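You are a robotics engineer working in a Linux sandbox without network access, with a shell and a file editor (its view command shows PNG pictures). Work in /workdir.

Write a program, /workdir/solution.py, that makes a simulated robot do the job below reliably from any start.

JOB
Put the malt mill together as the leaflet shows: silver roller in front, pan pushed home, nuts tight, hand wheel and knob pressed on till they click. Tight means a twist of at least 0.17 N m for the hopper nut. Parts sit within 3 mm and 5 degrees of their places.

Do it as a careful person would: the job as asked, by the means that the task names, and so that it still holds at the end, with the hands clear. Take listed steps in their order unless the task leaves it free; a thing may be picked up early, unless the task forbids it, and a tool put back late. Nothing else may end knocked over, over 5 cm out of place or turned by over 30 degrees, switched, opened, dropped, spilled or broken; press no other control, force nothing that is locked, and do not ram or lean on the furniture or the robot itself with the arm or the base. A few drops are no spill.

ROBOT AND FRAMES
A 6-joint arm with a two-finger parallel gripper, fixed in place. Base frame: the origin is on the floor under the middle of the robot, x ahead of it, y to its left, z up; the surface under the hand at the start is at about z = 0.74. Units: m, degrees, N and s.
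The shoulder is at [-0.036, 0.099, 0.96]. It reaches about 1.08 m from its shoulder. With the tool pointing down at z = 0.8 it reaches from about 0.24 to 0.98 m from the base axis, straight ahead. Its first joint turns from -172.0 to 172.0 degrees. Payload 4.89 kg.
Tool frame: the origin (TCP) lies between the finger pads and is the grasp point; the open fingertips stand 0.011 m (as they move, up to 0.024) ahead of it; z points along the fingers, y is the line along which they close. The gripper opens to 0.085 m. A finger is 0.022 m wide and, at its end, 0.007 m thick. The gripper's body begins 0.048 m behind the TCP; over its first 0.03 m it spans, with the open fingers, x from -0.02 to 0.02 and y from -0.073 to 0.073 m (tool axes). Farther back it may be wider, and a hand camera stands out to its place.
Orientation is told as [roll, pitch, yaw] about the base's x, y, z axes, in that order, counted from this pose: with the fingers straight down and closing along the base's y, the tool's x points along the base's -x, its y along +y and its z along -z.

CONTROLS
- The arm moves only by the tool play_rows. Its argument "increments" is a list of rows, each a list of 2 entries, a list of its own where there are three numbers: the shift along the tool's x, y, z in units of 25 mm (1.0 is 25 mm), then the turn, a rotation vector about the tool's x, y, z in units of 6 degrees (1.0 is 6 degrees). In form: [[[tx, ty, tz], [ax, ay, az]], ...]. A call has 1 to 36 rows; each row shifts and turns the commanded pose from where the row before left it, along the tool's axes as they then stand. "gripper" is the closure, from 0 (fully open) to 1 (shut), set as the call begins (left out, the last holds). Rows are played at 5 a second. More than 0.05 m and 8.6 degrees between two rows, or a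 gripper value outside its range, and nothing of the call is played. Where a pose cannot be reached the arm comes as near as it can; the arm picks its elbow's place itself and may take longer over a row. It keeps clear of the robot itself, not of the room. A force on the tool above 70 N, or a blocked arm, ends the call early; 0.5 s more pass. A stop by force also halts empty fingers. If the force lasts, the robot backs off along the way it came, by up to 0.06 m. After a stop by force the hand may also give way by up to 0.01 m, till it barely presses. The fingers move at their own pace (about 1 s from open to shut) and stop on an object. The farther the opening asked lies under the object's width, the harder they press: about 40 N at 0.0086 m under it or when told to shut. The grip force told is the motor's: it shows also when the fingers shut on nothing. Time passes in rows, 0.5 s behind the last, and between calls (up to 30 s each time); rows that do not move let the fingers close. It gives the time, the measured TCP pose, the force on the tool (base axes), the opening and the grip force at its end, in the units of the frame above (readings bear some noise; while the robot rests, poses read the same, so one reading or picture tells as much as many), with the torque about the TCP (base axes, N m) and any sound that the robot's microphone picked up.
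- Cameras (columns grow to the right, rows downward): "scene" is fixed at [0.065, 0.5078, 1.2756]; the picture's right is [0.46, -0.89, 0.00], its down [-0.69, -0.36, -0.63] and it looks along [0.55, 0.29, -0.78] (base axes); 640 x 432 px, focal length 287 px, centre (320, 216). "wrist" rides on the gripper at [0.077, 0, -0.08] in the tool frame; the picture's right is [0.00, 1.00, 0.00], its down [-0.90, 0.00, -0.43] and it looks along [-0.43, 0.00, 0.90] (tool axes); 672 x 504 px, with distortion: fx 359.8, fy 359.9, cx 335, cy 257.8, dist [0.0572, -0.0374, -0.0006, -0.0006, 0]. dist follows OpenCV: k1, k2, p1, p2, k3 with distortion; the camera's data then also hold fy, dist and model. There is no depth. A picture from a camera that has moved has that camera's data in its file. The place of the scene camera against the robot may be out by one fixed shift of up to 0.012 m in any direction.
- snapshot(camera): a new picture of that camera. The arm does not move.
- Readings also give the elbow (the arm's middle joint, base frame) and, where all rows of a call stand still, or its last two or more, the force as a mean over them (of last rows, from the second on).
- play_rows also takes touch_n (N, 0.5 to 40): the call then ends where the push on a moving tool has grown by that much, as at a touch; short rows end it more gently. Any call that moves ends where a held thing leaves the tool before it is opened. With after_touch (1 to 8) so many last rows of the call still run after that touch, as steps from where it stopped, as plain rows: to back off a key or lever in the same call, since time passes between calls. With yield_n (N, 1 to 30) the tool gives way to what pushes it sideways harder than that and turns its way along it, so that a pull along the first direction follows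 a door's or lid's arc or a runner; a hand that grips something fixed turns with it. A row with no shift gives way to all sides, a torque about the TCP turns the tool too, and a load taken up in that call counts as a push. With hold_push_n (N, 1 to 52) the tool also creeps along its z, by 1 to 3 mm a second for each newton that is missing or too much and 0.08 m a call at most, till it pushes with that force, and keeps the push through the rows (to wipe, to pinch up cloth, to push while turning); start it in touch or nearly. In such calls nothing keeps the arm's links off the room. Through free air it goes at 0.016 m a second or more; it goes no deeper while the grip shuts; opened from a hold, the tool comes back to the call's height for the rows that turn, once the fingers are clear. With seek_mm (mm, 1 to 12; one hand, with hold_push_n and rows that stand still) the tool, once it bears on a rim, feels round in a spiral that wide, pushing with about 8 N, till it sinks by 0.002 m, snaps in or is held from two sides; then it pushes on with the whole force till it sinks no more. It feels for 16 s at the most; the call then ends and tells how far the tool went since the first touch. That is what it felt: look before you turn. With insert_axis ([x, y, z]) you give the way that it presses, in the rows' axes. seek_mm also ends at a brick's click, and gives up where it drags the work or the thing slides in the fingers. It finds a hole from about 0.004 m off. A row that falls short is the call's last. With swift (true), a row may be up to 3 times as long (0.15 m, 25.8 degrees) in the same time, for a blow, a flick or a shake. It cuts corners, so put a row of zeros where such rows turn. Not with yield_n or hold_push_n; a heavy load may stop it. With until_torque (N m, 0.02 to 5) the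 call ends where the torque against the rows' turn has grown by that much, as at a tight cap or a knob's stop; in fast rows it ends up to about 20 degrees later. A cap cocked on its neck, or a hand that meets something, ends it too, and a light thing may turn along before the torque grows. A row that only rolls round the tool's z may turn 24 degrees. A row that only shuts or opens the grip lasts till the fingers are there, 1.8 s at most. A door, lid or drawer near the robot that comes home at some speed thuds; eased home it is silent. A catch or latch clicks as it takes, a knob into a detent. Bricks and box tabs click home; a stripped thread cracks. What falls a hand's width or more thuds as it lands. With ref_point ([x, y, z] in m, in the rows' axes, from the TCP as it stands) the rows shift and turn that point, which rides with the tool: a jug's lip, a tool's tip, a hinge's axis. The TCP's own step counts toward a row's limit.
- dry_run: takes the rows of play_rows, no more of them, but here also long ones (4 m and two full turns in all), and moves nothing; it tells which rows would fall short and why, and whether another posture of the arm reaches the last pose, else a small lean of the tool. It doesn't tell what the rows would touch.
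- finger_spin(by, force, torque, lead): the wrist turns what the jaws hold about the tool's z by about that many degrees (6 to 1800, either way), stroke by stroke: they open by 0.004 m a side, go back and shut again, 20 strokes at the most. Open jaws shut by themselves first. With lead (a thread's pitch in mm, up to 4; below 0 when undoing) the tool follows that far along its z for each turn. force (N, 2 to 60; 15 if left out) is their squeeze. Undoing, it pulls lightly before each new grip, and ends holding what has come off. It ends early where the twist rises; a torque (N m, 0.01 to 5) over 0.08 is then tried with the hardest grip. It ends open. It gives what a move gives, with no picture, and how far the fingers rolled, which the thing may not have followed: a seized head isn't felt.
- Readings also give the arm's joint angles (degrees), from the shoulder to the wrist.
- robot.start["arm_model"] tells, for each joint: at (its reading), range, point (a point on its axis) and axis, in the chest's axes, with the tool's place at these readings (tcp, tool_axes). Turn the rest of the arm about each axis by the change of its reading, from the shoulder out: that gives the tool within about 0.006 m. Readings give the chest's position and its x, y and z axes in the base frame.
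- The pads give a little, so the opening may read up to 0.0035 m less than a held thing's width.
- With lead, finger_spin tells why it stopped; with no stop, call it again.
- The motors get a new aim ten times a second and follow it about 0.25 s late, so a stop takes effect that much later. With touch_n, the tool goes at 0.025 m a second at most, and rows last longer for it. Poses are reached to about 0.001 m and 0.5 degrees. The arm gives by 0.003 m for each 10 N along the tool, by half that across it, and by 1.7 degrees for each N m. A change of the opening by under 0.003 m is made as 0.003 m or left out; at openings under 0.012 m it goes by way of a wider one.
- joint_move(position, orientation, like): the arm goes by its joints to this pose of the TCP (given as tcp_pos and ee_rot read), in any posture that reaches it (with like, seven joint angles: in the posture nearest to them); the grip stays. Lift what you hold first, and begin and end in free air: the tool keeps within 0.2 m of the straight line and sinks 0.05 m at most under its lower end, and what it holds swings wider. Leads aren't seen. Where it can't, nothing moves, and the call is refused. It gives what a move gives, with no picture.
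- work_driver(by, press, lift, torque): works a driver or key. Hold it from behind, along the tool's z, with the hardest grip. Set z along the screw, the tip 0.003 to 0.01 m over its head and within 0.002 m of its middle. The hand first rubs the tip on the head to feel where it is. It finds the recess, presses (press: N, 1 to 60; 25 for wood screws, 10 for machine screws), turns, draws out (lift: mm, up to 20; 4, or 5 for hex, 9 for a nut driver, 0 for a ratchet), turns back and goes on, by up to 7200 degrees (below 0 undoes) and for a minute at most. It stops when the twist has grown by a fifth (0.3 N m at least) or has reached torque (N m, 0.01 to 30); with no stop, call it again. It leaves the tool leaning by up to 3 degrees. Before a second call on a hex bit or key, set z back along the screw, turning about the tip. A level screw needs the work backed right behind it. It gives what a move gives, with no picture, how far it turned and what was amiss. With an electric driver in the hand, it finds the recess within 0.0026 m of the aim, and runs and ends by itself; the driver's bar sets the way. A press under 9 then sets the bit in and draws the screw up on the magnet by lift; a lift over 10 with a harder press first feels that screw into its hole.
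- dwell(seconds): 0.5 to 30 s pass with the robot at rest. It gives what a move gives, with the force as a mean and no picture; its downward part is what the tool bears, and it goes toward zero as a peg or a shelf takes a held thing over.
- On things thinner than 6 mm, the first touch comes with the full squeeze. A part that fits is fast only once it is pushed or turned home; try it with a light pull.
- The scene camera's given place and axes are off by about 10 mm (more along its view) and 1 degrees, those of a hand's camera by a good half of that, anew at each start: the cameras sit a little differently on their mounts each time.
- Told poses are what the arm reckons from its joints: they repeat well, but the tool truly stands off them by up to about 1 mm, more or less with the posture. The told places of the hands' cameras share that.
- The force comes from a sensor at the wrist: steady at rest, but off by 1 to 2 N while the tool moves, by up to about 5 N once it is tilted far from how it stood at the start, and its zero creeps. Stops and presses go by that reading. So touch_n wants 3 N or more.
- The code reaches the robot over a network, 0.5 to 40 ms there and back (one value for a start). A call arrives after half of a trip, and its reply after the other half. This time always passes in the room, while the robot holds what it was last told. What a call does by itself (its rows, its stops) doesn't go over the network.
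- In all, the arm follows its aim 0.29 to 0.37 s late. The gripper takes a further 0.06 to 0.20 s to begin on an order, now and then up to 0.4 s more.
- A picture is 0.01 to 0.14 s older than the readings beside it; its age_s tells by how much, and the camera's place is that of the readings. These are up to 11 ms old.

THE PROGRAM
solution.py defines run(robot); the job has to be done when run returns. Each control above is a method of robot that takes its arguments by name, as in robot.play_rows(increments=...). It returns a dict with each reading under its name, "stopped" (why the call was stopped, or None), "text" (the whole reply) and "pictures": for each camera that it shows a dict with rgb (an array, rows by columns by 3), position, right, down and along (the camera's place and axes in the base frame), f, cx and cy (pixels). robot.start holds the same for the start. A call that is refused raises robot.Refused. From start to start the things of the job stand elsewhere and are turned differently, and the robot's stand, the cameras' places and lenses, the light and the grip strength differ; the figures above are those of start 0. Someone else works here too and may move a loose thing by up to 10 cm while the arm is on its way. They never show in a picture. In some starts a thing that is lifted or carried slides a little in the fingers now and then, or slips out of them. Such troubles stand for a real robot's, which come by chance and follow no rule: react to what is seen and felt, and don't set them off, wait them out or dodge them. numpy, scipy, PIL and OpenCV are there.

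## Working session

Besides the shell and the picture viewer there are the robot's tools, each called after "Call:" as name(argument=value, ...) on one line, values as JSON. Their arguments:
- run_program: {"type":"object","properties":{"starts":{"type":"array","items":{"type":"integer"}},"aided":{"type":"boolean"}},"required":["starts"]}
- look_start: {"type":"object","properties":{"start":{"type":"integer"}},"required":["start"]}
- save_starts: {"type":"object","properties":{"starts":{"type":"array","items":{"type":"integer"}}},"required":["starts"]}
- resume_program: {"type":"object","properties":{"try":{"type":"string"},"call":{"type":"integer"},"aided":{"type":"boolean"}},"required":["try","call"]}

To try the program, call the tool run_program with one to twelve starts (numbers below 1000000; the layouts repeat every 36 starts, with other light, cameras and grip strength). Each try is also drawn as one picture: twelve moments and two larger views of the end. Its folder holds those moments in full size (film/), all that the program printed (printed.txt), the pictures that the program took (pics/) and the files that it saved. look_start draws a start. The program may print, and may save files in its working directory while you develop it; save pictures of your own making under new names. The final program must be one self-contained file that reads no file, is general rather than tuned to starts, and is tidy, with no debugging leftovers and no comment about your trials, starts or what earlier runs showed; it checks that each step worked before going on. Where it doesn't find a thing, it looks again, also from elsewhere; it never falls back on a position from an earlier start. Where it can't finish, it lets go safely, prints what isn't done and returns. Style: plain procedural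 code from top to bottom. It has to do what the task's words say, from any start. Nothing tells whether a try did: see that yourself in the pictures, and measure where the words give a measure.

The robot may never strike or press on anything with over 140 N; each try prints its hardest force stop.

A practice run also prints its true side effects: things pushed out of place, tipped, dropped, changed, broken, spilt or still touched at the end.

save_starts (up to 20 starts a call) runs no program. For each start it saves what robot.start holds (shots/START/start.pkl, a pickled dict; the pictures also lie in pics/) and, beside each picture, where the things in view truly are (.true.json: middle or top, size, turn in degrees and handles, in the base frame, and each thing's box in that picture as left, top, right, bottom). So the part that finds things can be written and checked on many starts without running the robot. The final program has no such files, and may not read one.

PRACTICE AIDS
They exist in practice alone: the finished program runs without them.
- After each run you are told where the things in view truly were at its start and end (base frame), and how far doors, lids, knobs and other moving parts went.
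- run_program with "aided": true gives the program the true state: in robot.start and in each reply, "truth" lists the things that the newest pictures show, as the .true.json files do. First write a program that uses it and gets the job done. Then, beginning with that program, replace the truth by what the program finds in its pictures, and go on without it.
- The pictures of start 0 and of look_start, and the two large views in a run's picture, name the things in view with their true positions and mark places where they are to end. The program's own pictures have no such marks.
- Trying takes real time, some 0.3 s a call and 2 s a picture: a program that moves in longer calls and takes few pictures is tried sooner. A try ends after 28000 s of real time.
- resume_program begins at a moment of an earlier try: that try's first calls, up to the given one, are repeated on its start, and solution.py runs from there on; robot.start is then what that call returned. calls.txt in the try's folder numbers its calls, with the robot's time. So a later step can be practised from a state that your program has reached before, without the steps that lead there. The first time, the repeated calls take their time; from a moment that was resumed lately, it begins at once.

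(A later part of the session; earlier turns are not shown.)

```bash
cd /workdir && cat dev/src/50_find.py dev/src/52_stray.py
```

```text
# ---------------------------------------------------------------- finding things

CELL = 4 * MM
LAYERS = np.array([0, 5, 12, 21, 30, 42, 58, 74, 95, 113]) * MM


def ramp(values, low, high):
    return np.clip((values - low) / (high - low), 0, 1)


def tints(view):
    """Logarithms of red over green, of blue over green and of green."""
    red, green, blue = np.log(cv2.blur(view.smooth, (3, 3)) + 4).transpose(2, 0, 1)
    return red - green, blue - green, green


def largest_patch(mask):
    labels, count = ndimage.label(ndimage.binary_opening(mask, iterations=2))
    return labels == 1 + np.argmax(np.bincount(labels.ravel())[1:]) if count else labels > 0


def green_spot(view):
    """Where the largest green patch of a picture stands on the table, or None."""
    redness, blueness, _ = tints(view)
    rows, columns = np.nonzero(largest_patch((redness < -0.3) & (blueness < 0.03)))
    if len(rows) < 300:
        return None
    spot = on_table(view, np.c_[columns.mean(), rows.mean()], 0.06)[0]
    return spot if outward(spot)[1] < 1.1 else None


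def table_tint(view, spot):
    """The median tint of the table round a spot."""
    points = np.vstack([ring(radius, shift(*spot[:2], TABLE_HEIGHT))[0] for radius in (0.12, 0.15, 0.18, 0.21)])
    pixels = project(view, points)
    return np.median(sample(np.dstack(tints(view)[:2]), pixels[in_picture(view, pixels), None])[:, 0], axis=0)


def on_table(view, pixels, z=0.0):
    """Where the lines of sight through pixels come down to a height over the table."""
    rays = np.c_[(pixels - view.centre) / view.focal, np.ones(len(pixels))] @ view.pose[:3, :3].T
    return view.pose[:3, 3] + rays * (now.table + z - view.pose[2, 3]) / np.minimum(rays[:, 2:], -0.01)


def colour_maps(view, masked):
    """How much each pixel looks like each of the colours, and last whether it counts at all."""
    redness, blueness, light = tints(view)
    u, v = redness - now.tint[0], blueness - now.tint[1]
    shown = ~silhouette(view, view.hand + masked, 3)
    if now.outline is not None:
        coarse = np.mgrid[1.5:shown.shape[1]:4, 1.5:shown.shape[0]:4].T
        inside = inside_by(now.outline, on_table(view, coarse.reshape(-1, 2))).reshape(coarse.shape[:2])
        shown &= cv2.resize(inside, shown.shape[::-1]) > 0
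    like_table = 1 - ramp(np.hypot(u, v), 0.07, 0.12)
    light = light - np.median(light[like_table > 0.5] if like_table.max() > 0.5 else light)
    green = ramp(-u, 0.12, 0.25) * ramp(-v, 0.08, 0.18)
    red = ramp(u, 0.3, 0.42) * ramp(u + v, 0.0, 0.15)
    yellow = ramp(-v, 0.28, 0.42) * ramp(u, 0.0, 0.1) * (1 - red)
    grey = (1 - green) * (1 - red) * (1 - yellow)
    pale = grey * np.maximum(1 - like_table, ramp(light, 0.2, 0.4)) * ramp(light, -1.1, -0.6)
    black = grey * np.maximum((1 - like_table) * ramp(-light, 0.15, 0.5), ramp(-light, 0.8, 1.1))
    table = like_table * (1 - black) * (1 - pale)
    slope = np.linalg.norm(cv2.morphologyEx(view.smooth, cv2.MORPH_GRADIENT, np.ones((3, 3))), axis=2)
    edge = cv2.blur(cv2.dilate(ramp(slope - 6 * view.noise, 8, 45), np.ones((3, 3))), (3, 3))
    maps = np.dstack([table, green, yellow, red, pale, black, edge, 1 - table, np.ones_like(u)])
    doubtful = pale * black * silhouette(view, mill())
    return (maps * (shown * (1 - doubtful))[..., None]).astype(np.float32)


def make_chart(views, centre, reach, layers=LAYERS, masked=()):
    """The views' mean colours in layers of cells over the table, and where any view shows it bare."""
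    steps = np.arange(-reach, reach, CELL)
    cells = np.dstack(np.meshgrid(centre[0] + steps, centre[1] + steps, now.table, indexing='ij'))
    total = np.zeros((len(layers), *cells.shape[:2], len(COLOURS) + 1), np.float32)
    bare = np.zeros(cells.shape[:2], np.float32)
    for view in views:
        colours = colour_maps(view, list(masked))
        for k, z in enumerate(layers):
            pixels = project(view, cells.reshape(-1, 3) + z * EZ).reshape(*bare.shape, 2).astype(np.float32)
            layer = cv2.remap(colours, pixels, None, cv2.INTER_NEAREST)
            total[k] += layer
            bare = bare if k else np.maximum(bare, layer[..., 0])
    for layer in total:
        layer[..., :-1] /= np.maximum(layer[..., -1:], 1)
    return SimpleNamespace(cells=cells, bare=bare, colours=total[..., :-1], witnesses=total[..., -1])


def note_table(views, centre):
    """Note the table's outline, and the room that it and the robot's stand leave the arm."""
    now.outline = None
    chart = make_chart(views, centre, 0.9, [0.0])
    points = chart.cells[largest_patch(chart.bare > 0.6)][:, :2]
    if len(points) < 500:
        raise Failed('the table is not in view')
    now.outline = ConvexHull(points).equations
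    now.room = ConvexHull(np.vstack([points, ring(0.3, shift(*SHOULDER))[0][:, :2]])).equations


def footprint_rim(part, pose):
    """Points on the table just outside what a part covers."""
    reach = int(np.linalg.norm(part.size) / CELL) + 4
    covered = np.zeros((2 * reach + 1, 2 * reach + 1), np.uint8)
    for body in part.solids:
        corners = (16 * (apply(pose, body.corners)[:, 1::-1] / CELL + reach)).astype(np.int32)
        cv2.fillConvexPoly(covered, cv2.convexHull(corners), 1, shift=4)
    rim = ndimage.distance_transform_edt(covered == 0)
    return (np.argwhere((rim > 0.5) & (rim < 2.5)) - reach) @ np.eye(2, 3) * CELL


def template(thing, rest):
    """Points (x, y, layer, colour, weight) on a thing's faces, on its upper edges and round its foot."""
    part = thing.model
    upper = part.edge[~hidden(part.solids, part.edge, apply(inverse(rest), EZ))]
    groups = [(apply(rest, part.face), part.colour, part.weight), (apply(rest, upper), COLOURS.index('edge'), 1),
              (footprint_rim(part, rest), 0, 1)]
    for points, colour, weight in groups:
        rows = np.column_stack(np.broadcast_arrays(*points.T[:2], np.abs(points[:, 2:] - LAYERS).argmin(axis=1),
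                                                   colour, weight))
        rows = rows[(points[:, 2] < LAYERS[-1] + CELL) & ((points[:, 1] < 0.04) | (thing.name != 'leaflet'))]
        yield rows[np.unique(np.linspace(0, len(rows) - 1, 90).astype(int))]


def likely_poses(thing, chart):
    """Scores and poses at which a thing's colours and edges fit the chart with bare table round it."""
    size, colours = len(chart.bare), chart.colours.copy()
    colours[0, :, :, 0] = chart.bare
    if now.rest.pose is not None and 'roller' in thing.name:
        beside = depth_outside(now.rest.model.bound, apply(inverse(now.rest.pose), chart.cells.reshape(-1, 3)))
        colours[0, beside.reshape(size, size) < 2 * CELL, 0] = 1
    spots = ndimage.binary_dilation(colours[LAYERS < thing.model.size[2] + CELL, :, :, -1].max(axis=0) > 0.5)
    spots[spots] = inside_by(now.outline, chart.cells[spots]) > 0.2 * min(thing.model.size)
    spots &= ndimage.binary_dilation(chart.bare > 0.5, iterations=24)
    flat, places, found = np.flatnonzero(spots)[:, None], chart.cells[spots], []

    def mean_under(rows, yaw):
        cells = np.round(rows[:, :2] @ turn(EZ, -yaw)[:2, :2] / CELL) @ (size, 1) + rows[:, 2] * size ** 2
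        index = flat * len(COLOURS) + (cells * len(COLOURS) + rows[:, 3]).astype(int)
        return colours.take(index, mode='clip') @ (rows[:, 4] / rows[:, 4].sum()).astype(np.float32)

    for rest in thing.rests if spots.any() else ():
        faces, edges, rim = template(thing, rest)
        for yaw in np.arange(0, 360 / len(upright(thing.alike)), min(15, 1.2 / max(thing.model.size))):
            scores = mean_under(faces, yaw) ** 0.6 * (0.2 + 0.8 * mean_under(edges, yaw)) * mean_under(rim, yaw)
            for _ in range(5):
                best = scores.argmax()
                found.append((scores[best], shift(*places[best]) @ turn(EZ, yaw) @ rest))
                scores[np.linalg.norm(places - places[best], axis=1) < 0.03] = 0
    if thing.name == 'silver roller' and now.rest.pose is not None:  # its colour hardly shows on the rest
        found += [(0.5, now.rest.pose @ way @ at(-10.7, side * 42.5, 6)) for way in HALF_TURNS for side in SIDES]
    return sorted(found, key=lambda item: -item[0])


def overlaps(thing, pose):
    """Whether a thing at a pose would stand where another is known to be."""
    points = apply(pose, thing.model.face)
    return any((depth_outside(other.model.bound, apply(inverse(other.pose), points)) < -MM).mean() > 0.1
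               for other in now.things if other is not thing and other is not now.held and other.pose is not None
               and not ('roller' in thing.name + other.name and 'rest' in (thing.name, other.name)))


def turned_apart(thing, poses, pose):
    """The angles between some poses of a thing and another, up to the thing's symmetry."""
    traces = np.einsum('nij,kij->nk', np.array(poses)[:, :3, :3], (pose @ thing.alike)[:, :3, :3])
    return np.degrees(np.arccos(np.clip((traces.max(axis=1) - 1) / 2, -1, 1)))


def displacement(thing, a, b):
    """How far a thing at one pose sticks out of the space that it takes at another."""
    corners = apply(inverse(b) @ a, np.vstack([body.corners for body in thing.model.solids]))
    return np.min([distance_outside(body, corners) for body in thing.model.solids], axis=0).max()


def scattered(thing, pose, spread, count):
    """Poses scattered round one by a spread of shifts and of turns about the thing's middle."""
    steps = now.chance.normal(size=(count, 6)) * np.r_[spread[:3], np.radians(spread[3:])]
    middle = shift(*apply(pose, thing.model.middle))
    return middle @ np.array([twist(step) for step in steps]) @ inverse(middle) @ pose


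def fit_widely(views, thing, pose, spread):
    """Fit from a pose and, while the edges match poorly, from others round it."""
    best = fit(views, thing.model, pose, spread, others=in_the_way(thing))
    for _ in range(16):
        if best[1] < 0.85:
            start = scattered(thing, best[0], spread, 1)[0]
            found = fit(views, thing.model, start, spread, others=in_the_way(thing))
            best = found if found[1] > best[1] + 0.05 else best
    return best


def best_views(views, thing, pose, count):
    """The views that show most of a thing at a pose."""
    def shown(view):
        share = seen(view, thing.model, pose, thing.model.edge[::5], in_the_way(thing)).mean()
        return share / np.linalg.norm(view.pose[:3, 3] - pose[:3, 3]) ** 0.4
    return sorted(views, key=shown)[-count:]


def identify(thing, views, chart):
    """The upright pose at which a thing's colours and edges match the views best, or None."""
    tried, best = [], (0.0, None)
    for score, pose in likely_poses(thing, chart):
        if len(tried) == 20 or score < 0.1 or best[0] > score + 0.85:
            break
        apart = [np.linalg.norm(apply(pose - old, thing.model.middle)) for old in tried]
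        alike = [way < 0.015 and turned_apart(thing, [old], pose)[0] < 25 for way, old in zip(apart, tried)]
        if any(alike) or sum(way < 0.05 for way in apart) > 4 or overlaps(thing, pose):
            continue
        tried.append(pose)
        pose, share = fit(best_views(views, thing, pose, 3), thing.model, pose, ROUGHLY, (10, 8, 6, 4, 3, 2),
                          in_the_way(thing))
        LOG('      ', thing.name, '%.2f %.2f' % (score, share), _r(pose[:3, 3] / MM, 0), round(heading(pose[:3, 0])))
        if share > 0.4 and score + 1.5 * share > best[0] and not overlaps(thing, pose):
            best = score + 1.5 * share, pose
    if best[1] is None:
        return None
    views = best_views(views, thing, best[1], 4)
    pose = fit(views, thing.model, turned_right(views, thing, best[1]), ROUGHLY, (4, 3), in_the_way(thing))[0]
    return fit(views, thing.model, levelled(thing, pose), ON_TABLE, (3, 2), in_the_way(thing))[0]


def most_upright(thing, pose):
    return max(pose @ thing.alike, key=lambda same: round(same[2, 2], 6))


def levelled(thing, pose):
    """The nearest pose in which a thing stands upright on the table or on the rollers' rest."""
    pose = most_upright(thing, pose)
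    height = min((now.table + rest[2, 3] for rest in thing.rests), key=lambda z: abs(z - pose[2, 3]))
    return shift(*pose[:2, 3], height) @ turn(EZ, heading(pose[:3, 0]))


def odd_share(views, thing, pose):
    """How well the views show those edges of a thing that tell one of its ends from the other."""
    hits = [[0.4] * 8]
    for view in views:
        points, tangents = visible_edges(view, thing.model, pose, in_the_way(thing))
        odd = np.min([depth_outside(body, points * (-1, -1, 1)) for body in thing.model.solids], axis=0) > MM
        if thing.name == 'knob':
            odd = (np.hypot(*points.T[:2]) < 6 * MM) & (unit(apply(inverse(pose), view.pose[:3, 3]))[2] < -0.4)
        if odd.any():
            hits.append(on_edge(view, *measure_edges(view, pose, points[odd], tangents[odd], 2)[2:]))
    return np.concatenate(hits).mean()


def turned_right(views, thing, pose):
    """The pose turned so that the thing's wall, handle, collar or bore is where the views show it."""
    if thing.name == 'knob':
        turns = [np.eye(4), at(z=26) @ turn(EX, 180)]
    elif thing.name == 'hand wheel':
        turns = [turn(EZ, angle) for angle in range(0, 360, 4)]
    else:
        turns = HALF_TURNS if thing.name in ('frame', 'pan', 'black roller', 'silver roller') else [np.eye(4)]
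    LOG('      odd', thing.name, _r([odd_share(views, thing, pose @ t) for t in turns[:2]], 2))
    return max(pose @ np.array(turns), key=lambda turned: odd_share(views, thing, turned))


def find_frame(views, spot):
    """Where the frame stands near a spot, as far as an uncalibrated camera tells; or None."""
    frame = now.frame
    clearest = best_views(views, frame, shift(*spot), 1)
    likely = likely_poses(frame, make_chart(views, spot, 0.26))[:8]
    fits = [fit(clearest, frame.model, pose, UNCALIBRATED, (14, 10, 8, 6, 4, 3)) for _, pose in likely]
    LOG('      frame', [(_r(a[0], 2), _r(b[1], 2)) for a, b in zip(likely, fits)])
    pose, share = max(fits, key=lambda found: found[1], default=(None, 0))
    return shift(*pose[:2, 3], now.table) @ turn(EZ, heading(pose[:3, 0])) if share > 0.4 else None


# ---------------------------------------------------------------- things that lie any way up

GRID = 48
HEIGHTS = np.arange(0.01, 0.24, 0.012)


def lookalikes(thing):
    """Model and pose of those solids of the other things that share a colour with a thing."""
    colours = ['mixed'] + [body.colour for body in thing.model.solids]
    return [(SimpleNamespace(solids=[body for body in other.solids if body.colour in colours]), pose)
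            for other, pose in in_the_way(thing)]


def stray_spots(thing, views, centre, reach):
    """The middles of the patches in a thing's main colour that no other thing accounts for."""
    chart = make_chart(views, centre, reach, HEIGHTS, lookalikes(thing))
    cells, width = chart.cells, np.median(thing.model.size)
    match = chart.colours[..., COLOURS.index(thing.model.solids[0].colour)] ** 2 * np.minimum(chart.witnesses / 2, 1)
    match = ndimage.gaussian_filter(match, 0.3 * width / np.array([0.012, CELL, CELL]), mode='nearest')
    beside_mill = np.linalg.norm(cells - now.frame.pose[:3, 3], axis=2) > 0.12
    match[(HEIGHTS > width / 2 + 0.02)[:, None, None] & beside_mill] = 0
    spots, least = [], max(0.3 * match.max(), 0.04)
    while len(spots) < 6 and match.max() > least:
        index, row, column = np.unravel_index(match.argmax(), match.shape)
        spots.append(cells[row, column] + HEIGHTS[index] * EZ)
        LOG('      stray', thing.name, _r(spots[-1] / MM, 0), '%.2f' % match.max())
        for layer, z in zip(match, HEIGHTS):
            layer[np.linalg.norm(cells + z * EZ - spots[-1], axis=2) < 0.03 + max(thing.model.size) / 2] = 0
    return spots


def patch_round(view, thing, spot):
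    """A coarse window of a view round a spot: where it shows a thing's colours, and where it counts."""
    colours = colour_maps(view, lookalikes(thing))
    half = (np.linalg.norm(thing.model.size) / 2 + 0.015) * view.focal[0] / np.linalg.norm(view.pose[:3, 3] - spot)
    corner, cell = project(view, spot[None])[0] - half, 2 * half / GRID
    pixels = (corner + (np.mgrid[:GRID, :GRID].T + 0.5) * cell).astype(np.float32)
    window = cv2.remap(cv2.GaussianBlur(colours, (0, 0), 0.3 * cell), pixels, None, cv2.INTER_NEAREST)
    return SimpleNamespace(view=view, corner=corner, cell=cell, counts=0.3 + 0.7 * window[..., -1].ravel(),
                           shows=window[..., np.unique(thing.model.colour)].sum(axis=2).ravel())


def cover(patches, thing, poses):
    """How well a thing at each of the poses covers the patches' colours and nothing else."""
    placed = thing.model.skin @ poses[:, :3, :3].transpose(0, 2, 1) + poses[:, None, :3, 3]
    both, either = 0.0, 1e-6
    for patch in patches:
        cells = ((project(patch.view, placed.reshape(-1, 3)) - patch.corner) / patch.cell).astype(int)
        covered = np.zeros((len(poses), GRID * GRID), np.float32)
        np.put_along_axis(covered, (cells.clip(0, GRID - 1) @ (1, GRID)).reshape(len(poses), -1), 1, axis=1)
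        both += covered @ patch.shows
        either += covered @ (patch.counts - patch.shows) + patch.shows.sum()
    return both / either


def above_table(thing, poses):
    poses[:, 2, 3] = np.maximum(poses[:, 2, 3], now.table - (poses[:, 2, :3] @ thing.model.corners.T).min(axis=1))
    return poses


def best_cover(patches, thing, pose, scales):
    """Improve a pose's cover by trying others round it, nearer and nearer."""
    for scale in scales:
        spread = scale * np.repeat([0.08 * max(thing.model.size), 12], 3)
        poses = above_table(thing, np.vstack([[pose], scattered(thing, pose, spread, 40)]))
        pose = poses[cover(patches, thing, poses).argmax()]
    return pose


def covering_poses(patches, thing, spot):
    """Poses, turned in all ways, at which a thing covers its colours round a spot."""
    for _ in range(2):
        poses = above_table(thing, scattered(thing, shift(*spot - thing.model.middle), (0, 0, 0, 180, 180, 180), 1200))
        scores = cover(patches, thing, poses)
        spot = apply(best_cover(patches, thing, poses[scores.argmax()], (1.5, 1, 1, 0.5)), thing.model.middle)
    found = []
    while scores.max() > 0 and len(found) < 16:
        found.append(best_cover(patches, thing, poses[scores.argmax()], (0.8, 0.6, 0.4, 0.3, 0.2, 0.1)))
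        scores[turned_apart(thing, poses, poses[scores.argmax()]) < 30] = 0
    return found


def can_rest(thing, pose):
    """Whether a thing at a pose bears on something, and sinks neither into the table nor into the mill."""
    spheres, others = part_spheres(thing.model, pose), [other for other in now.things if other is not thing]
    fixed = [other for other in others if other.on_mill is not None or other.name == 'leaflet']
    height = spheres[:, 2].min() - now.table
    return min(height, distance_to(fixed, spheres)) > -4 * MM and min(height, distance_to(others, spheres)) < 5 * MM


def pose_in(views, thing, spot, guesses=()):
    """The pose that suits the views best, among some guesses and all turns round a spot, and its merit."""
    patches = [patch_round(view, thing, spot) for view in views]

    def merit(found):
        return found[1] + 0.5 * cover(patches, thing, found[0][None])[0] if can_rest(thing, found[0]) else 0.0

    fits = [fit(views, thing.model, pose, ANYHOW, (10, 7, 5, 3, 2), in_the_way(thing))
            for pose in list(guesses) + covering_poses(patches, thing, spot)]
    if not fits:
        return None, 0.0
    best = max(fits, key=merit)
    best = max(best, fit_widely(views, thing, turned_right(views, thing, best[0]), ANYHOW), key=merit)
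    best = fit(views, thing.model, turned_right(views, thing, best[0]), ANYHOW, (3, 2), in_the_way(thing))
    pose = best[0]
    LOG('      poses', thing.name, _r(sorted(map(merit, fits), reverse=True)[:5], 2), '%.2f' % merit(best), _r(apply(inverse(now.frame.pose) @ pose, thing.model.middle) / MM, 0), 'share %.2f' % best[1], 'tilt %.0f' % angle_between(pose[:3, 2], EZ))
    level = levelled(thing, pose)
    if displacement(thing, pose, level) < 3 * MM and turned_apart(thing, [level], pose)[0] < 20:
        pose = fit(views, thing.model, level, ON_TABLE, (3, 2), in_the_way(thing))[0]
    return pose, merit(best)
```

```bash
cd /workdir && cat dev/src/55_survey.py dev/src/60_plan.py dev/src/65_frame.py
```

```text
# ---------------------------------------------------------------- looking round

SEARCH_ORDER = ('leaflet', 'pan', 'hand wheel', 'guard', 'lid', 'rest', 'hopper', 'black roller', 'silver roller',
                'keeper', 'knob', 'nut')
OVERVIEW = [(0, 0.5, 0.39), (-20, 0.5, 0.39), (-36, 0.52, 0.39), (-24, 0.72, 0.34), (0, 0.72, 0.34),
            (20, 0.72, 0.34), (36, 0.72, 0.34), (40, 0.52, 0.39), (20, 0.5, 0.39)]
PLAUSIBLE, CONVINCING = 0.6, 0.95
THREE_SIDES = [[(-50, 55), (-30, 45), (-30, 65), (-70, 55)], [(0, 75), (0, 55), (0, 35), (-30, 35)],
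               [(50, 55), (30, 45), (30, 65), (-110, 55)]]
ROUND_THE_FRAME = [(0.35, 0, 60), (0.24, -50, 45), (0.22, -115, 64), (0.25, 0, 30), (0.24, 50, 45), (0.22, 115, 64)]


def look_from(tool):
    """A list with the picture from a tool pose; empty where the arm has no way there."""
    if clearance(tool, FULL_OPENING) < 0.01:
        return []
    try:
        travel(tool)
    except Failed:
        return []
    if now.opening < FULL_OPENING - 5:
        set_fingers(FULL_OPENING)
    return [look()]


def look_at(point, distance, side, dip):
    return look_from(camera_aim(point, distance, outward(point)[0] + side, dip))


def overview(spot, aside=0):
    """Pictures of the whole table from above; they tell the arm how much room it has as it goes."""
    views = []
    for side, radius, height in OVERVIEW:
        views += look_from(polar(outward(spot)[0] + side + aside, radius, now.table + height) @ FINGERS_DOWN)
        if now.tint is None and views:
            now.tint = table_tint(views[0], spot)
        note_table(now.views + views, spot)
    return views


def leave_start():
    """Lift the hand, bringing the arm into the range of joint angles that is used here."""
    high = raised(now.aim, TABLE_HEIGHT + 0.36)
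    if high is None or not move(high):
        raise Failed('the arm cannot leave its start')


def spot_frame():
    """Roughly where the frame is: from the fixed camera, or else by a sweep of the hand's."""
    spot = green_spot(make_view(now.robot.start['pictures']['scene']))
    for side in 0, -35, 35, -70, 70:
        if spot is None:
            views = look_from(polar(outward(now.robot.start['tcp_pos'])[0] + side, 0.5, 1.13) @ FINGERS_DOWN)
            spot = green_spot(views[0]) if views else None
    if spot is None:
        raise Failed('the frame is nowhere to be seen')
    return spot


def identify_loose(views, names=SEARCH_ORDER):
    """Find all the things of these names that are not yet on the mill."""
    loose = [thing for name in names for thing in now.things if thing.name == name and thing.on_mill is None]
    for thing in loose:
        thing.pose = None
    chart = make_chart(views, now.frame.pose[:3, 3], 0.76, masked=mill())
    for thing in loose:
        thing.pose = identify(thing, views, chart)


def survey():
    """Find the frame, calibrate the camera on it and find everything else."""
    leave_start()
    frame, spot = now.frame, spot_frame()
    for aside in 0, 10:
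        now.views += overview(spot, aside)
        frame.pose = find_frame(now.views, spot)
        if frame.pose is not None:
            break
    else:
        raise Failed('the frame was not found')
    calibrate(now.views, (14, 12, 10, 8, 6, 4, 3))
    frame.pose = turned_right(now.views, frame, frame.pose)
    identify_loose(now.views, ['leaflet'])
    for place in ROUND_THE_FRAME:
        now.views += look_at(apply(frame.pose, frame.model.middle), *place)
        calibrate(now.views, (10, 7, 5, 3))
    frame.pose = turned_right(now.views, frame, frame.pose)
    calibrate(now.views, (3, 2, 2))
    note_table(now.views, spot)
    identify_loose(now.views)
    if any(thing.pose is None for thing in now.things):
        identify_loose(now.views + overview(spot, -10))


def views_round(spot, distance):
    """Pictures of a spot from three sides, as far as the arm gets to them."""
    views = []
    for choices in THREE_SIDES:
        views += next(filter(None, (look_at(spot, distance, side, dip) for side, dip in choices)), [])
    return views


def examine(thing, guess):
    """How a thing lies at about a guessed pose, from close views, and the merit of that pose."""
    spot, distance = apply(guess, thing.model.middle), 0.19 + max(thing.model.size) / 2
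    views = views_round(spot, distance)
    if len(views) < 2:
        views += views_round(spot, distance + 0.1)
    return pose_in(views, thing, spot, [guess]) if views else (None, 0.0)


def hints_in(views, thing, centre, reach):
    """The few likeliest poses of a thing round a centre: standing, on its seat or lying anyhow."""
    guesses = [identify(thing, views, make_chart(views, centre, reach, masked=mill()))]
    guesses += [now.frame.pose @ seat for seat in thing.seats[:1]]
    places = [(apply(pose, thing.model.middle), [pose]) for pose in guesses if pose is not None]
    places += [(spot, []) for spot in stray_spots(thing, views, centre, reach)]
    found = [pose_in(best_views(views, thing, shift(*spot), 3), thing, spot, poses) for spot, poses in places]
    hints = []
    for pose, merit in sorted(found, key=lambda result: -result[1]):
        if merit > 0.5 and all(np.linalg.norm(apply(pose - other, thing.model.middle)) > 0.02 for other in hints):
            hints.append(pose)
    return hints[:3]


def search(thing):
    """Find a thing anew: round where it was last known and, while doubt is left, over the whole table."""
    last, thing.pose, best = thing.pose, None, (None, PLAUSIBLE)
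    for aside in [5, -8] if last is None else [None, 5, -8]:
        if aside is None:
            centre, reach = np.r_[last[:2, 3], now.table + 0.03], 0.28
            views = views_round(centre, 0.38)
        else:
            centre, reach = now.frame.pose[:3, 3], 0.76
            views = overview(centre, aside)
            identify_loose(views, [name for name in SEARCH_ORDER[1:] if name != thing.name])
        for hint in hints_in(views, thing, centre, reach) if views else ():
            if best[1] < CONVINCING:
                best = max(best, examine(thing, hint), key=lambda found: found[1])
        if best[1] >= CONVINCING or (best[0] is not None and aside is not None):
            thing.pose = best[0]
            return
    raise Failed('the %s was not found' % thing.name)


def check_mill(view, guide):
    """Refine the mill's place on the frame or on a mounted part; tells whether the view shows it there."""
    pose, share = fit([view], guide.model, guide.pose, ON_TABLE, others=in_the_way(guide))
    if share > 0.5:
        place_frame(pose @ inverse(guide.on_mill))
    return share > 0.5


def find_mill():
    """Make sure of where the mill stands: from its front or, if it is not there, from all round."""
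    frame = now.frame
    place_frame(levelled(frame, frame.pose))
    views = look_at(apply(frame.pose, frame.model.middle), 0.28, 0, 50)
    if views and check_mill(views[0], frame):
        return
    last, views = frame.pose, views + views_round(frame.pose[:3, 3], 0.38)
    mounted = [thing for thing in now.things if thing.on_mill is not None]
    whole = new_thing('frame', model([moved(body, thing.on_mill) for thing in mounted for body in thing.model.solids]))
    for thing in mounted:
        thing.pose = None
    pose = identify(whole, views, make_chart(views, last[:3, 3], 0.28))
    place_frame(last if pose is None else pose)
    if pose is None:
        raise Failed('the frame was not found again')


# ---------------------------------------------------------------- choosing grasps and places

STAND_OFF = 0.07


def ajar(grasp):
    return min(grasp.width + 8, FULL_OPENING)


def strain(tool):
    """How awkward a tool pose is for the arm: more where it failed before, and infinite out of reach."""
    lean = angle_between(tool[:3, 2], -EZ)
    joints = joints_for(tool) if lean < 66 else None
    if joints is None or joints_for(tool @ shift(z=-STAND_OFF)) is None:
        return np.inf
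    mishaps = sum(np.all(np.less(gap(tool, other), (0.025, 25))) for other in now.mishaps)
    near_limits = max(-96 - joints[0], 0) / 4 + max(30 - joints[2], 0) / 15 + max(abs(joints[4] - 90) - 50, 0) / 15
    return (lean / 45) ** 2 + 0.4 * (joints[5] / 150) ** 2 + near_limits + 0.7 * mishaps


def hand_room(thing, pose, grasp, opening):
    """The clearance of the hand on its way to a grasp of a thing at a pose."""
    room = 0.04
    for back in 0.0, 0.02, 0.045, STAND_OFF:
        hand = hand_model(round(opening)).spheres
        own = distance_to([SimpleNamespace(model=thing.model, pose=shift(z=back) @ inverse(grasp.pose))], hand)
        room = min(room, clearance(pose @ grasp.pose @ shift(z=-back), opening, but=[thing]),
                   0.04 if own > 0.8 * MM else -1.0)
        if room < 0:
            break
    return room


def easiest_pose(thing, poses, grasp, opening):
    """The cost of a grasp at whichever of the thing's poses suits it best, and that pose."""
    costs = [strain(pose @ grasp.pose) for pose in poses]
    best = np.inf, None
    for index in np.argsort(costs):
        if costs[index] >= best[0]:
            break
        room = hand_room(thing, poses[index], grasp, opening)
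        cost = costs[index] + max(0.008 - room, 0) / 0.008
        if room > MM and cost < best[0]:
            best = cost, poses[index]
    return best


def best_grasp(thing, grasps, source, targets):
    """The easiest grasp that takes a thing from a pose to one of the targets, or None."""
    best = None
    for grasp in grasps:
        taking, origin = easiest_pose(thing, source @ thing.alike, grasp, grasp.opening)
        if origin is None or (best is not None and taking + grasp.cost >= best.cost):
            continue
        leaving, goal = easiest_pose(thing, targets, grasp, ajar(grasp))
        if goal is not None and (best is None or taking + leaving + grasp.cost < best.cost):
            best = SimpleNamespace(thing=thing, grasp=grasp, origin=origin, goal=goal,
                                   cost=taking + leaving + grasp.cost)
    return best


# ---------------------------------------------------------------- placing the frame

def frame_places():
    """Poses for the frame with its open front towards the robot, the nearest and handiest first."""
    frame, places = now.frame, []
    for x in np.arange(-0.14, 0.141, 0.02):
        for y in np.arange(-0.14, 0.141, 0.02):
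            spot = frame.pose[:3, 3] + (x, y, 0)
            direction, radius = outward(spot)
            for askew in 0, -15, 15, -30, 30:
                cost = np.hypot(x, y) / 0.05 + (askew / 25) ** 2 + max(radius - 0.7, 0) / 0.025
                pose = shift(*spot) @ turn(EZ, direction + askew - 90)
                if 0.55 < radius < 0.81 and inside_by(now.outline, apply(pose, frame.model.corners)).min() > 0.03:
                    places.append((cost, pose))
    return [pose for _, pose in sorted(places, key=lambda place: place[0])]


def suits_frame(pose, margin):
    """Whether the frame has room at a pose, and the hand can work round it there."""
    frame = now.frame
    others = [thing for thing in now.things if thing is not frame]
    if any(distance_to(others, part_spheres(frame.model, at(z=z) @ pose)) < margin for z in (0, 15, 30)):
        return False
    for part in now.parts:
        ignored = [frame] + ([part] if part.name == 'pan' else now.parts)
        tools = ((pose @ seat @ grasp.pose, grasp) for seat in part.seats for grasp in part.fitting)
        if not any(strain(tool) < 3 and clearance(tool, ajar(grasp), ignored) > 0.006 for tool, grasp in tools):
            return False
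    return True


def plan_frame(frame):
    """A move that turns the frame's front towards the robot, or None."""
    places = frame_places()
    for margin, farthest in (0.03, 0.78), (0.015, 0.78), (0.008, 0.81):
        for pose in places:
            if outward(pose[:3, 3])[1] < farthest and suits_frame(pose, margin):
                plan = best_grasp(frame, frame.fitting, frame.pose, [pose])
                if plan is not None:
                    return plan
    return None


def face_frame(frame):
    """Stand the frame so that its front looks towards the robot, moving parts that crowd it if need be."""
    direction, radius = outward(frame.pose[:3, 3])
    if abs(wrap(heading(frame.pose[:3, 1]) - direction)) < 30 and radius < 0.76 and suits_frame(frame.pose, 0.0):
        return
    found = [part for part in now.parts if part.pose is not None]
    for part in sorted(found, key=lambda part: gap(part.pose, frame.pose)[0]):
        plan = plan_frame(frame)
        if plan is not None:
            take(plan)
            set_down(plan.goal)
            find_mill()
            return
        move_aside(part)
    raise Failed('there is no room to turn the frame')
```

```bash
cd /workdir && cat dev/src/70_steps.py
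```

```text
# ---------------------------------------------------------------- taking and putting down

def fingers_empty():
    return now.opening < now.grasp.width - 6


def check_hold(view):
    """Follow a slide of the held part in the fingers; the simplest pose that fits the view is taken."""
    held, believed = now.held, now.tool @ now.in_hand
    if fingers_empty():
        raise Failed('the %s slipped out of the fingers' % held.name)
    pose, share = fit([view], held.model, believed, SLIDING, (3, 2, 2), in_the_way(), now.tool)
    LOG('   tight', _m(believed, pose, held), '%.2f' % share)
    for spread in SLIDING, TILTING:
        for sunk in (0, 4, 8, 12) if share < 0.9 else ():
            start = at(z=-sunk) @ believed if sunk else pose
            found = fit([view], held.model, start, spread, (12, 8, 6, 4, 3, 2), in_the_way(), now.tool)
            pose, share = found if found[1] > share + 0.1 else (pose, share)
    LOG('   in hand', _m(believed, pose, held), '%.2f' % share)
    if share < 0.3:
        raise Failed('the %s is not in the fingers as it was taken' % held.name)
    if displacement(held, pose, believed) > (0.8 if share > 0.8 else 1.5) * MM:
        now.in_hand = inverse(now.tool) @ pose


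def squeezed(in_hand, grasp):
    """A part's pose in the hand once the pads have centred it and laid it flat."""
    miss = in_hand @ grasp.square
    return shift(miss[0, 3], 0, miss[2, 3]) @ turn(EY, rotation_vector(miss)[1]) @ inverse(grasp.square)


def take(plan):
    """Grasp a thing as planned and lift it a little."""
    thing, grasp = plan.thing, plan.grasp
    thing.pose = plan.origin
    now.tried = [thing.pose @ grasp.pose]
    travel(thing.pose @ grasp.pose @ shift(z=-STAND_OFF), grasp.opening)
    views = [look()]
    pose, share = fit_widely(views, thing, thing.pose, ON_TABLE)
    if share < 0.4:
        raise Failed('the %s is not where it was' % thing.name)
    if odd_share(views, thing, turned_right(views, thing, pose)) > odd_share(views, thing, pose) + 0.3:
        raise Failed('the %s is turned another way' % thing.name)
    thing.pose = pose
    settle(thing.pose @ grasp.pose @ shift(z=-0.04))
    if not feel(0.04 * now.aim[:3, 2], 0.004, 8):
        raise Failed('the fingers met something on their way to the %s' % thing.name)
    if fit([look()], thing.model, thing.pose, ON_TABLE, (4, 3, 2), in_the_way(thing))[1] < 0.35:
        raise Failed('the %s is not between the fingers' % thing.name)
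    set_fingers(grasp.width - 10)
    if abs(now.opening + 1 - grasp.width) > 3.5:
        set_fingers(grasp.opening)
        raise Failed('the fingers missed the %s' % thing.name)
    now.held, now.grasp, now.in_hand = thing, grasp, squeezed(inverse(now.tool) @ thing.pose, grasp)
    if not feel(0.025 * EZ, 0.005, 40 if thing is now.frame else 14) and not fingers_empty():
        release()
        raise Failed('the %s is stuck' % thing.name)
    check_hold(look())


def release():
    """Open the fingers and draw them back."""
    now.held.pose, now.held = now.tool @ now.in_hand, None
    set_fingers(ajar(now.grasp))
    nudge(-STAND_OFF * now.aim[:3, 2], 0.015)


def stands_high(goal):
    """Whether the held thing's lowest point is well above where it would be at a goal pose."""
    actual, wanted = (apply(pose, now.held.model.corners)[:, 2].min() for pose in (now.tool @ now.in_hand, goal))
    return not fingers_empty() and actual > wanted + 0.008


def set_down(goal):
    """Put the held thing on the table."""
    thing, now.tried = now.held, [goal @ inverse(now.in_hand)]
    travel(shift(z=0.03) @ goal @ inverse(now.in_hand))
    feel(-0.038 * EZ, 1.5 * MM, 24 if thing is now.frame else 6)
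    if stands_high(goal):
        check_hold(look())
    if stands_high(goal):
        raise Failed('there is something in the way of the %s' % thing.name)
    release()
    thing.pose = goal


def clear_hand():
    """Get the hand empty and free: what it still holds goes back to where it was taken."""
    if now.held is not None and not fingers_empty():
        try:
            return set_down(now.held.pose)
        except Failed:
            if not fingers_empty():
                feel((now.table - now.tool[2, 3]) * EZ, 0.005, 8)
                return release()
    if now.held is not None:
        now.held.pose, now.held = shift(*now.tool[:2, 3] - now.held.pose[:2, 3]) @ now.held.pose, None
    if now.tool[2, 3] < now.table + 0.25:
        feel(-STAND_OFF * now.aim[:3, 2], 0.01, 12)


def free_spots(thing):
    """A few places on the table within easy reach that may have room for a thing, the best first."""
    others = [other for other in now.things if other is not thing]
    radius, spots = np.linalg.norm(thing.model.size[:2]) / 2, []
    for side in range(-60, 61, 3):
        for reach in np.arange(0.48, 0.88, 0.03):
            spot = polar(outward(now.frame.pose[:3, 3])[0] + side, reach, now.table)[:3, 3]
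            room = min(distance_to(others, np.array([[*spot, radius + 0.04]])) + 0.04,
                       inside_by(now.outline, spot)[0] - radius - 0.03)
            if room + radius > min(thing.model.size[:2]) / 2 + 0.012:
                cost = np.linalg.norm(spot - thing.pose[:3, 3]) + abs(reach - 0.66) - 6 * room
                spots.append((cost + 20 * max(0.012 - room, 0), spot))
    chosen = []
    for _, spot in sorted(spots, key=lambda entry: entry[0]):
        if all(np.linalg.norm(spot - other) > 0.06 for other in chosen):
            chosen.append(spot)
    return chosen[:8]


def has_room(thing, pose):
    """Whether a thing at a pose keeps off the others and off the table's edge."""
    spheres, others = part_spheres(thing.model, pose), [other for other in now.things if other is not thing]
    return distance_to(others, spheres) > 0.01 and inside_by(now.outline, spheres).min() > 0.025


def tilt_of(pose):
    return angle_between(pose[:3, 2], EZ)


def put_on_table(part, pose):
    """The pose shifted so that the part touches the table with its middle over the origin."""
    pose = shift(*-apply(pose, part.model.middle)) @ pose
    return shift(z=now.table - apply(pose, part.model.corners)[:, 2].min()) @ pose


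def toppled(part, pose):
    """How a part comes to rest that is let go at a pose."""
    from_centre = part.model.corners - part.model.face.mean(axis=0)
    for step in np.r_[[3.0] * 40, 0.8 ** np.arange(-4, 12)]:
        corners = from_centre @ pose[:3, :3].T
        pose = turn(unit(np.cross(corners[corners[:, 2].argmin()], EZ)), step) @ pose
    pose = most_upright(part, pose)
    return put_on_table(part, levelled(part, pose) if tilt_of(pose) < 8 else pose)


def straighter(part, pose):
    """Pairs of a pose in which to let go of a part and the more upright one that it topples to."""
    tilt, found = tilt_of(pose), []
    for side in [heading(pose[:3, 2])] if tilt < 170 else heading(pose[:3, 0]) + np.arange(0, 360, 45):
        axis = turn(EZ, side)[:3, 1]
        for left in [angle for angle in (0, 15, 30, 45, 60, 75, 90, 100, 110, 120, 135) if angle < tilt]:
            rest = put_on_table(part, turn(axis, left - tilt) @ pose)
            ends = [toppled(part, turn(axis, more) @ rest) for more in (0, 8)]
            if max(map(tilt_of, ends)) <= max(tilt - 25, 1):
                found.append((rest, ends[0]))
    return sorted(found, key=lambda pair: round(tilt_of(pair[1]) / 20) * 1000 + tilt_of(pair[0]))


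def keep_off_table(tools, opening):
    """Which of the tool poses lean little enough and keep the hand off the table."""
    hand = hand_model(round(opening)).spheres
    lowest = tools[:, 2, 3] + (tools[:, 2, :3] @ hand[:, :3].T - hand[:, 3]).min(axis=1)
    return (lowest > now.table + 1.2 * MM) & (tools[:, 2, 2] < -0.41)


def askew(grasps, count):
    """Grasps that come at a part a little askew, so that the closing pads turn it square."""
    for index in now.chance.integers(len(grasps), size=count):
        grasp, step = grasps[index], now.chance.normal(size=6)
        pads = at(z=fingertip(grasp.width) - 5)
        miss = pads @ twist(step * (3 * MM, 3 * MM, MM, 0.25, 0.1, 0.25)) @ inverse(pads)
        yield SimpleNamespace(pose=grasp.pose @ miss, square=grasp.pose, width=grasp.width, cost=step @ step / 3,
                              opening=min(grasp.width + now.chance.uniform(5, 18), FULL_OPENING))


def holds_for(part, grasps, pose, rest):
    """The holds (cost, grasp, origin) on a part at a pose with which it could be put down at rest."""
    origins = pose @ part.alike
    for grasp in grasps:
        free = keep_off_table(origins @ grasp.pose, grasp.opening)
        free &= keep_off_table(rest @ part.alike @ grasp.square, grasp.opening)
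        cost, origin = easiest_pose(part, origins[free], grasp, grasp.opening)
        if origin is not None:
            yield cost + grasp.cost, grasp, origin


def can_go_on(part, pose, seats):
    """Whether a part at a pose can be taken for fitting or be set straighter."""
    if tilt_of(pose) < 1:
        return not seats or best_grasp(part, part.fitting, pose, seats) is not None
    return any(any(holds_for(part, part.shifting, pose, rest)) for rest, _ in straighter(part, pose))


def shifts(part, grasps, lying, rest):
    """Plans that put a part down at rest on a free spot, each with the shift and turn that take it there."""
    holds = sorted(holds_for(part, grasps, lying, rest), key=lambda hold: hold[0])[:12]
    for spot in free_spots(part) if holds else ():
        plans = []
        for place in (shift(*spot[:2]) @ turn(EZ, yaw) for yaw in range(0, 360, 30)):
            for cost, grasp, origin in holds if has_room(part, place @ rest) else ():
                goal = place @ rest @ inverse(lying) @ origin
                plans.append(SimpleNamespace(thing=part, grasp=grasp, origin=origin, goal=goal, place=place,
                                             cost=cost + strain(goal @ grasp.square)))
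        offered = []
        for plan in sorted(plans, key=lambda plan: plan.cost):
            if plan.cost < np.inf and not any(plan.place is place for place in offered) and \
                    hand_room(part, plan.goal, SimpleNamespace(pose=plan.grasp.square), ajar(plan.grasp)) > MM:
                offered.append(plan.place)
                yield plan


def plan_shift(part, seats=()):
    """A move that brings a part nearer to being taken for fitting: upright, in free space and in reach."""
    lying, fallback = most_upright(part, part.pose), None
    for rest, end in straighter(part, lying) + [(put_on_table(part, lying), toppled(part, lying))]:
        for plan in shifts(part, part.shifting, lying, rest):
            if can_go_on(part, plan.place @ end, seats):
                return plan
            fallback = fallback or plan
    return fallback


def plan_freeing(part):
    """For a part that is hemmed in: a move of a part beside it, or one with a grasp that is askew."""
    for other in now.parts:
        if other is not part and other.on_mill is None:
            plan = plan_shift(other) if distance_to([other], part_spheres(part.model, part.pose)) < 0.03 else None
            if plan is not None:
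                return plan
    grasps = (askew(part.shifting, 12000 // (len(part.alike) + 3)) for _ in range(3))
    return next((plan for some in grasps for plan in shifts(part, some, part.pose, put_on_table(part, part.pose))), None)


def move_aside(part, seats=()):
    """Put a part on a free spot of the table, as upright as the hand can set it."""
    plan = plan_shift(part, seats) or plan_freeing(part)
    if plan is None:
        raise Failed('the hand cannot get at the %s' % part.name)
    take(plan)
    set_down(plan.goal)
    search(plan.thing)


def fetch(part):
    """Take a part so that it can be fitted, after moving or righting it if need be; gives its seat."""
    seats = [now.frame.pose @ seat for seat in part.seats]
    for _ in range(6):
        plan = best_grasp(part, part.fitting, part.pose, seats)
        LOG('plan', part.name, None if plan is None else _r(plan.cost, 2))
        if plan is not None:
            take(plan)
            return inverse(now.frame.pose) @ plan.goal
        move_aside(part, seats)
    raise Failed('the %s cannot be taken for fitting' % part.name)
```

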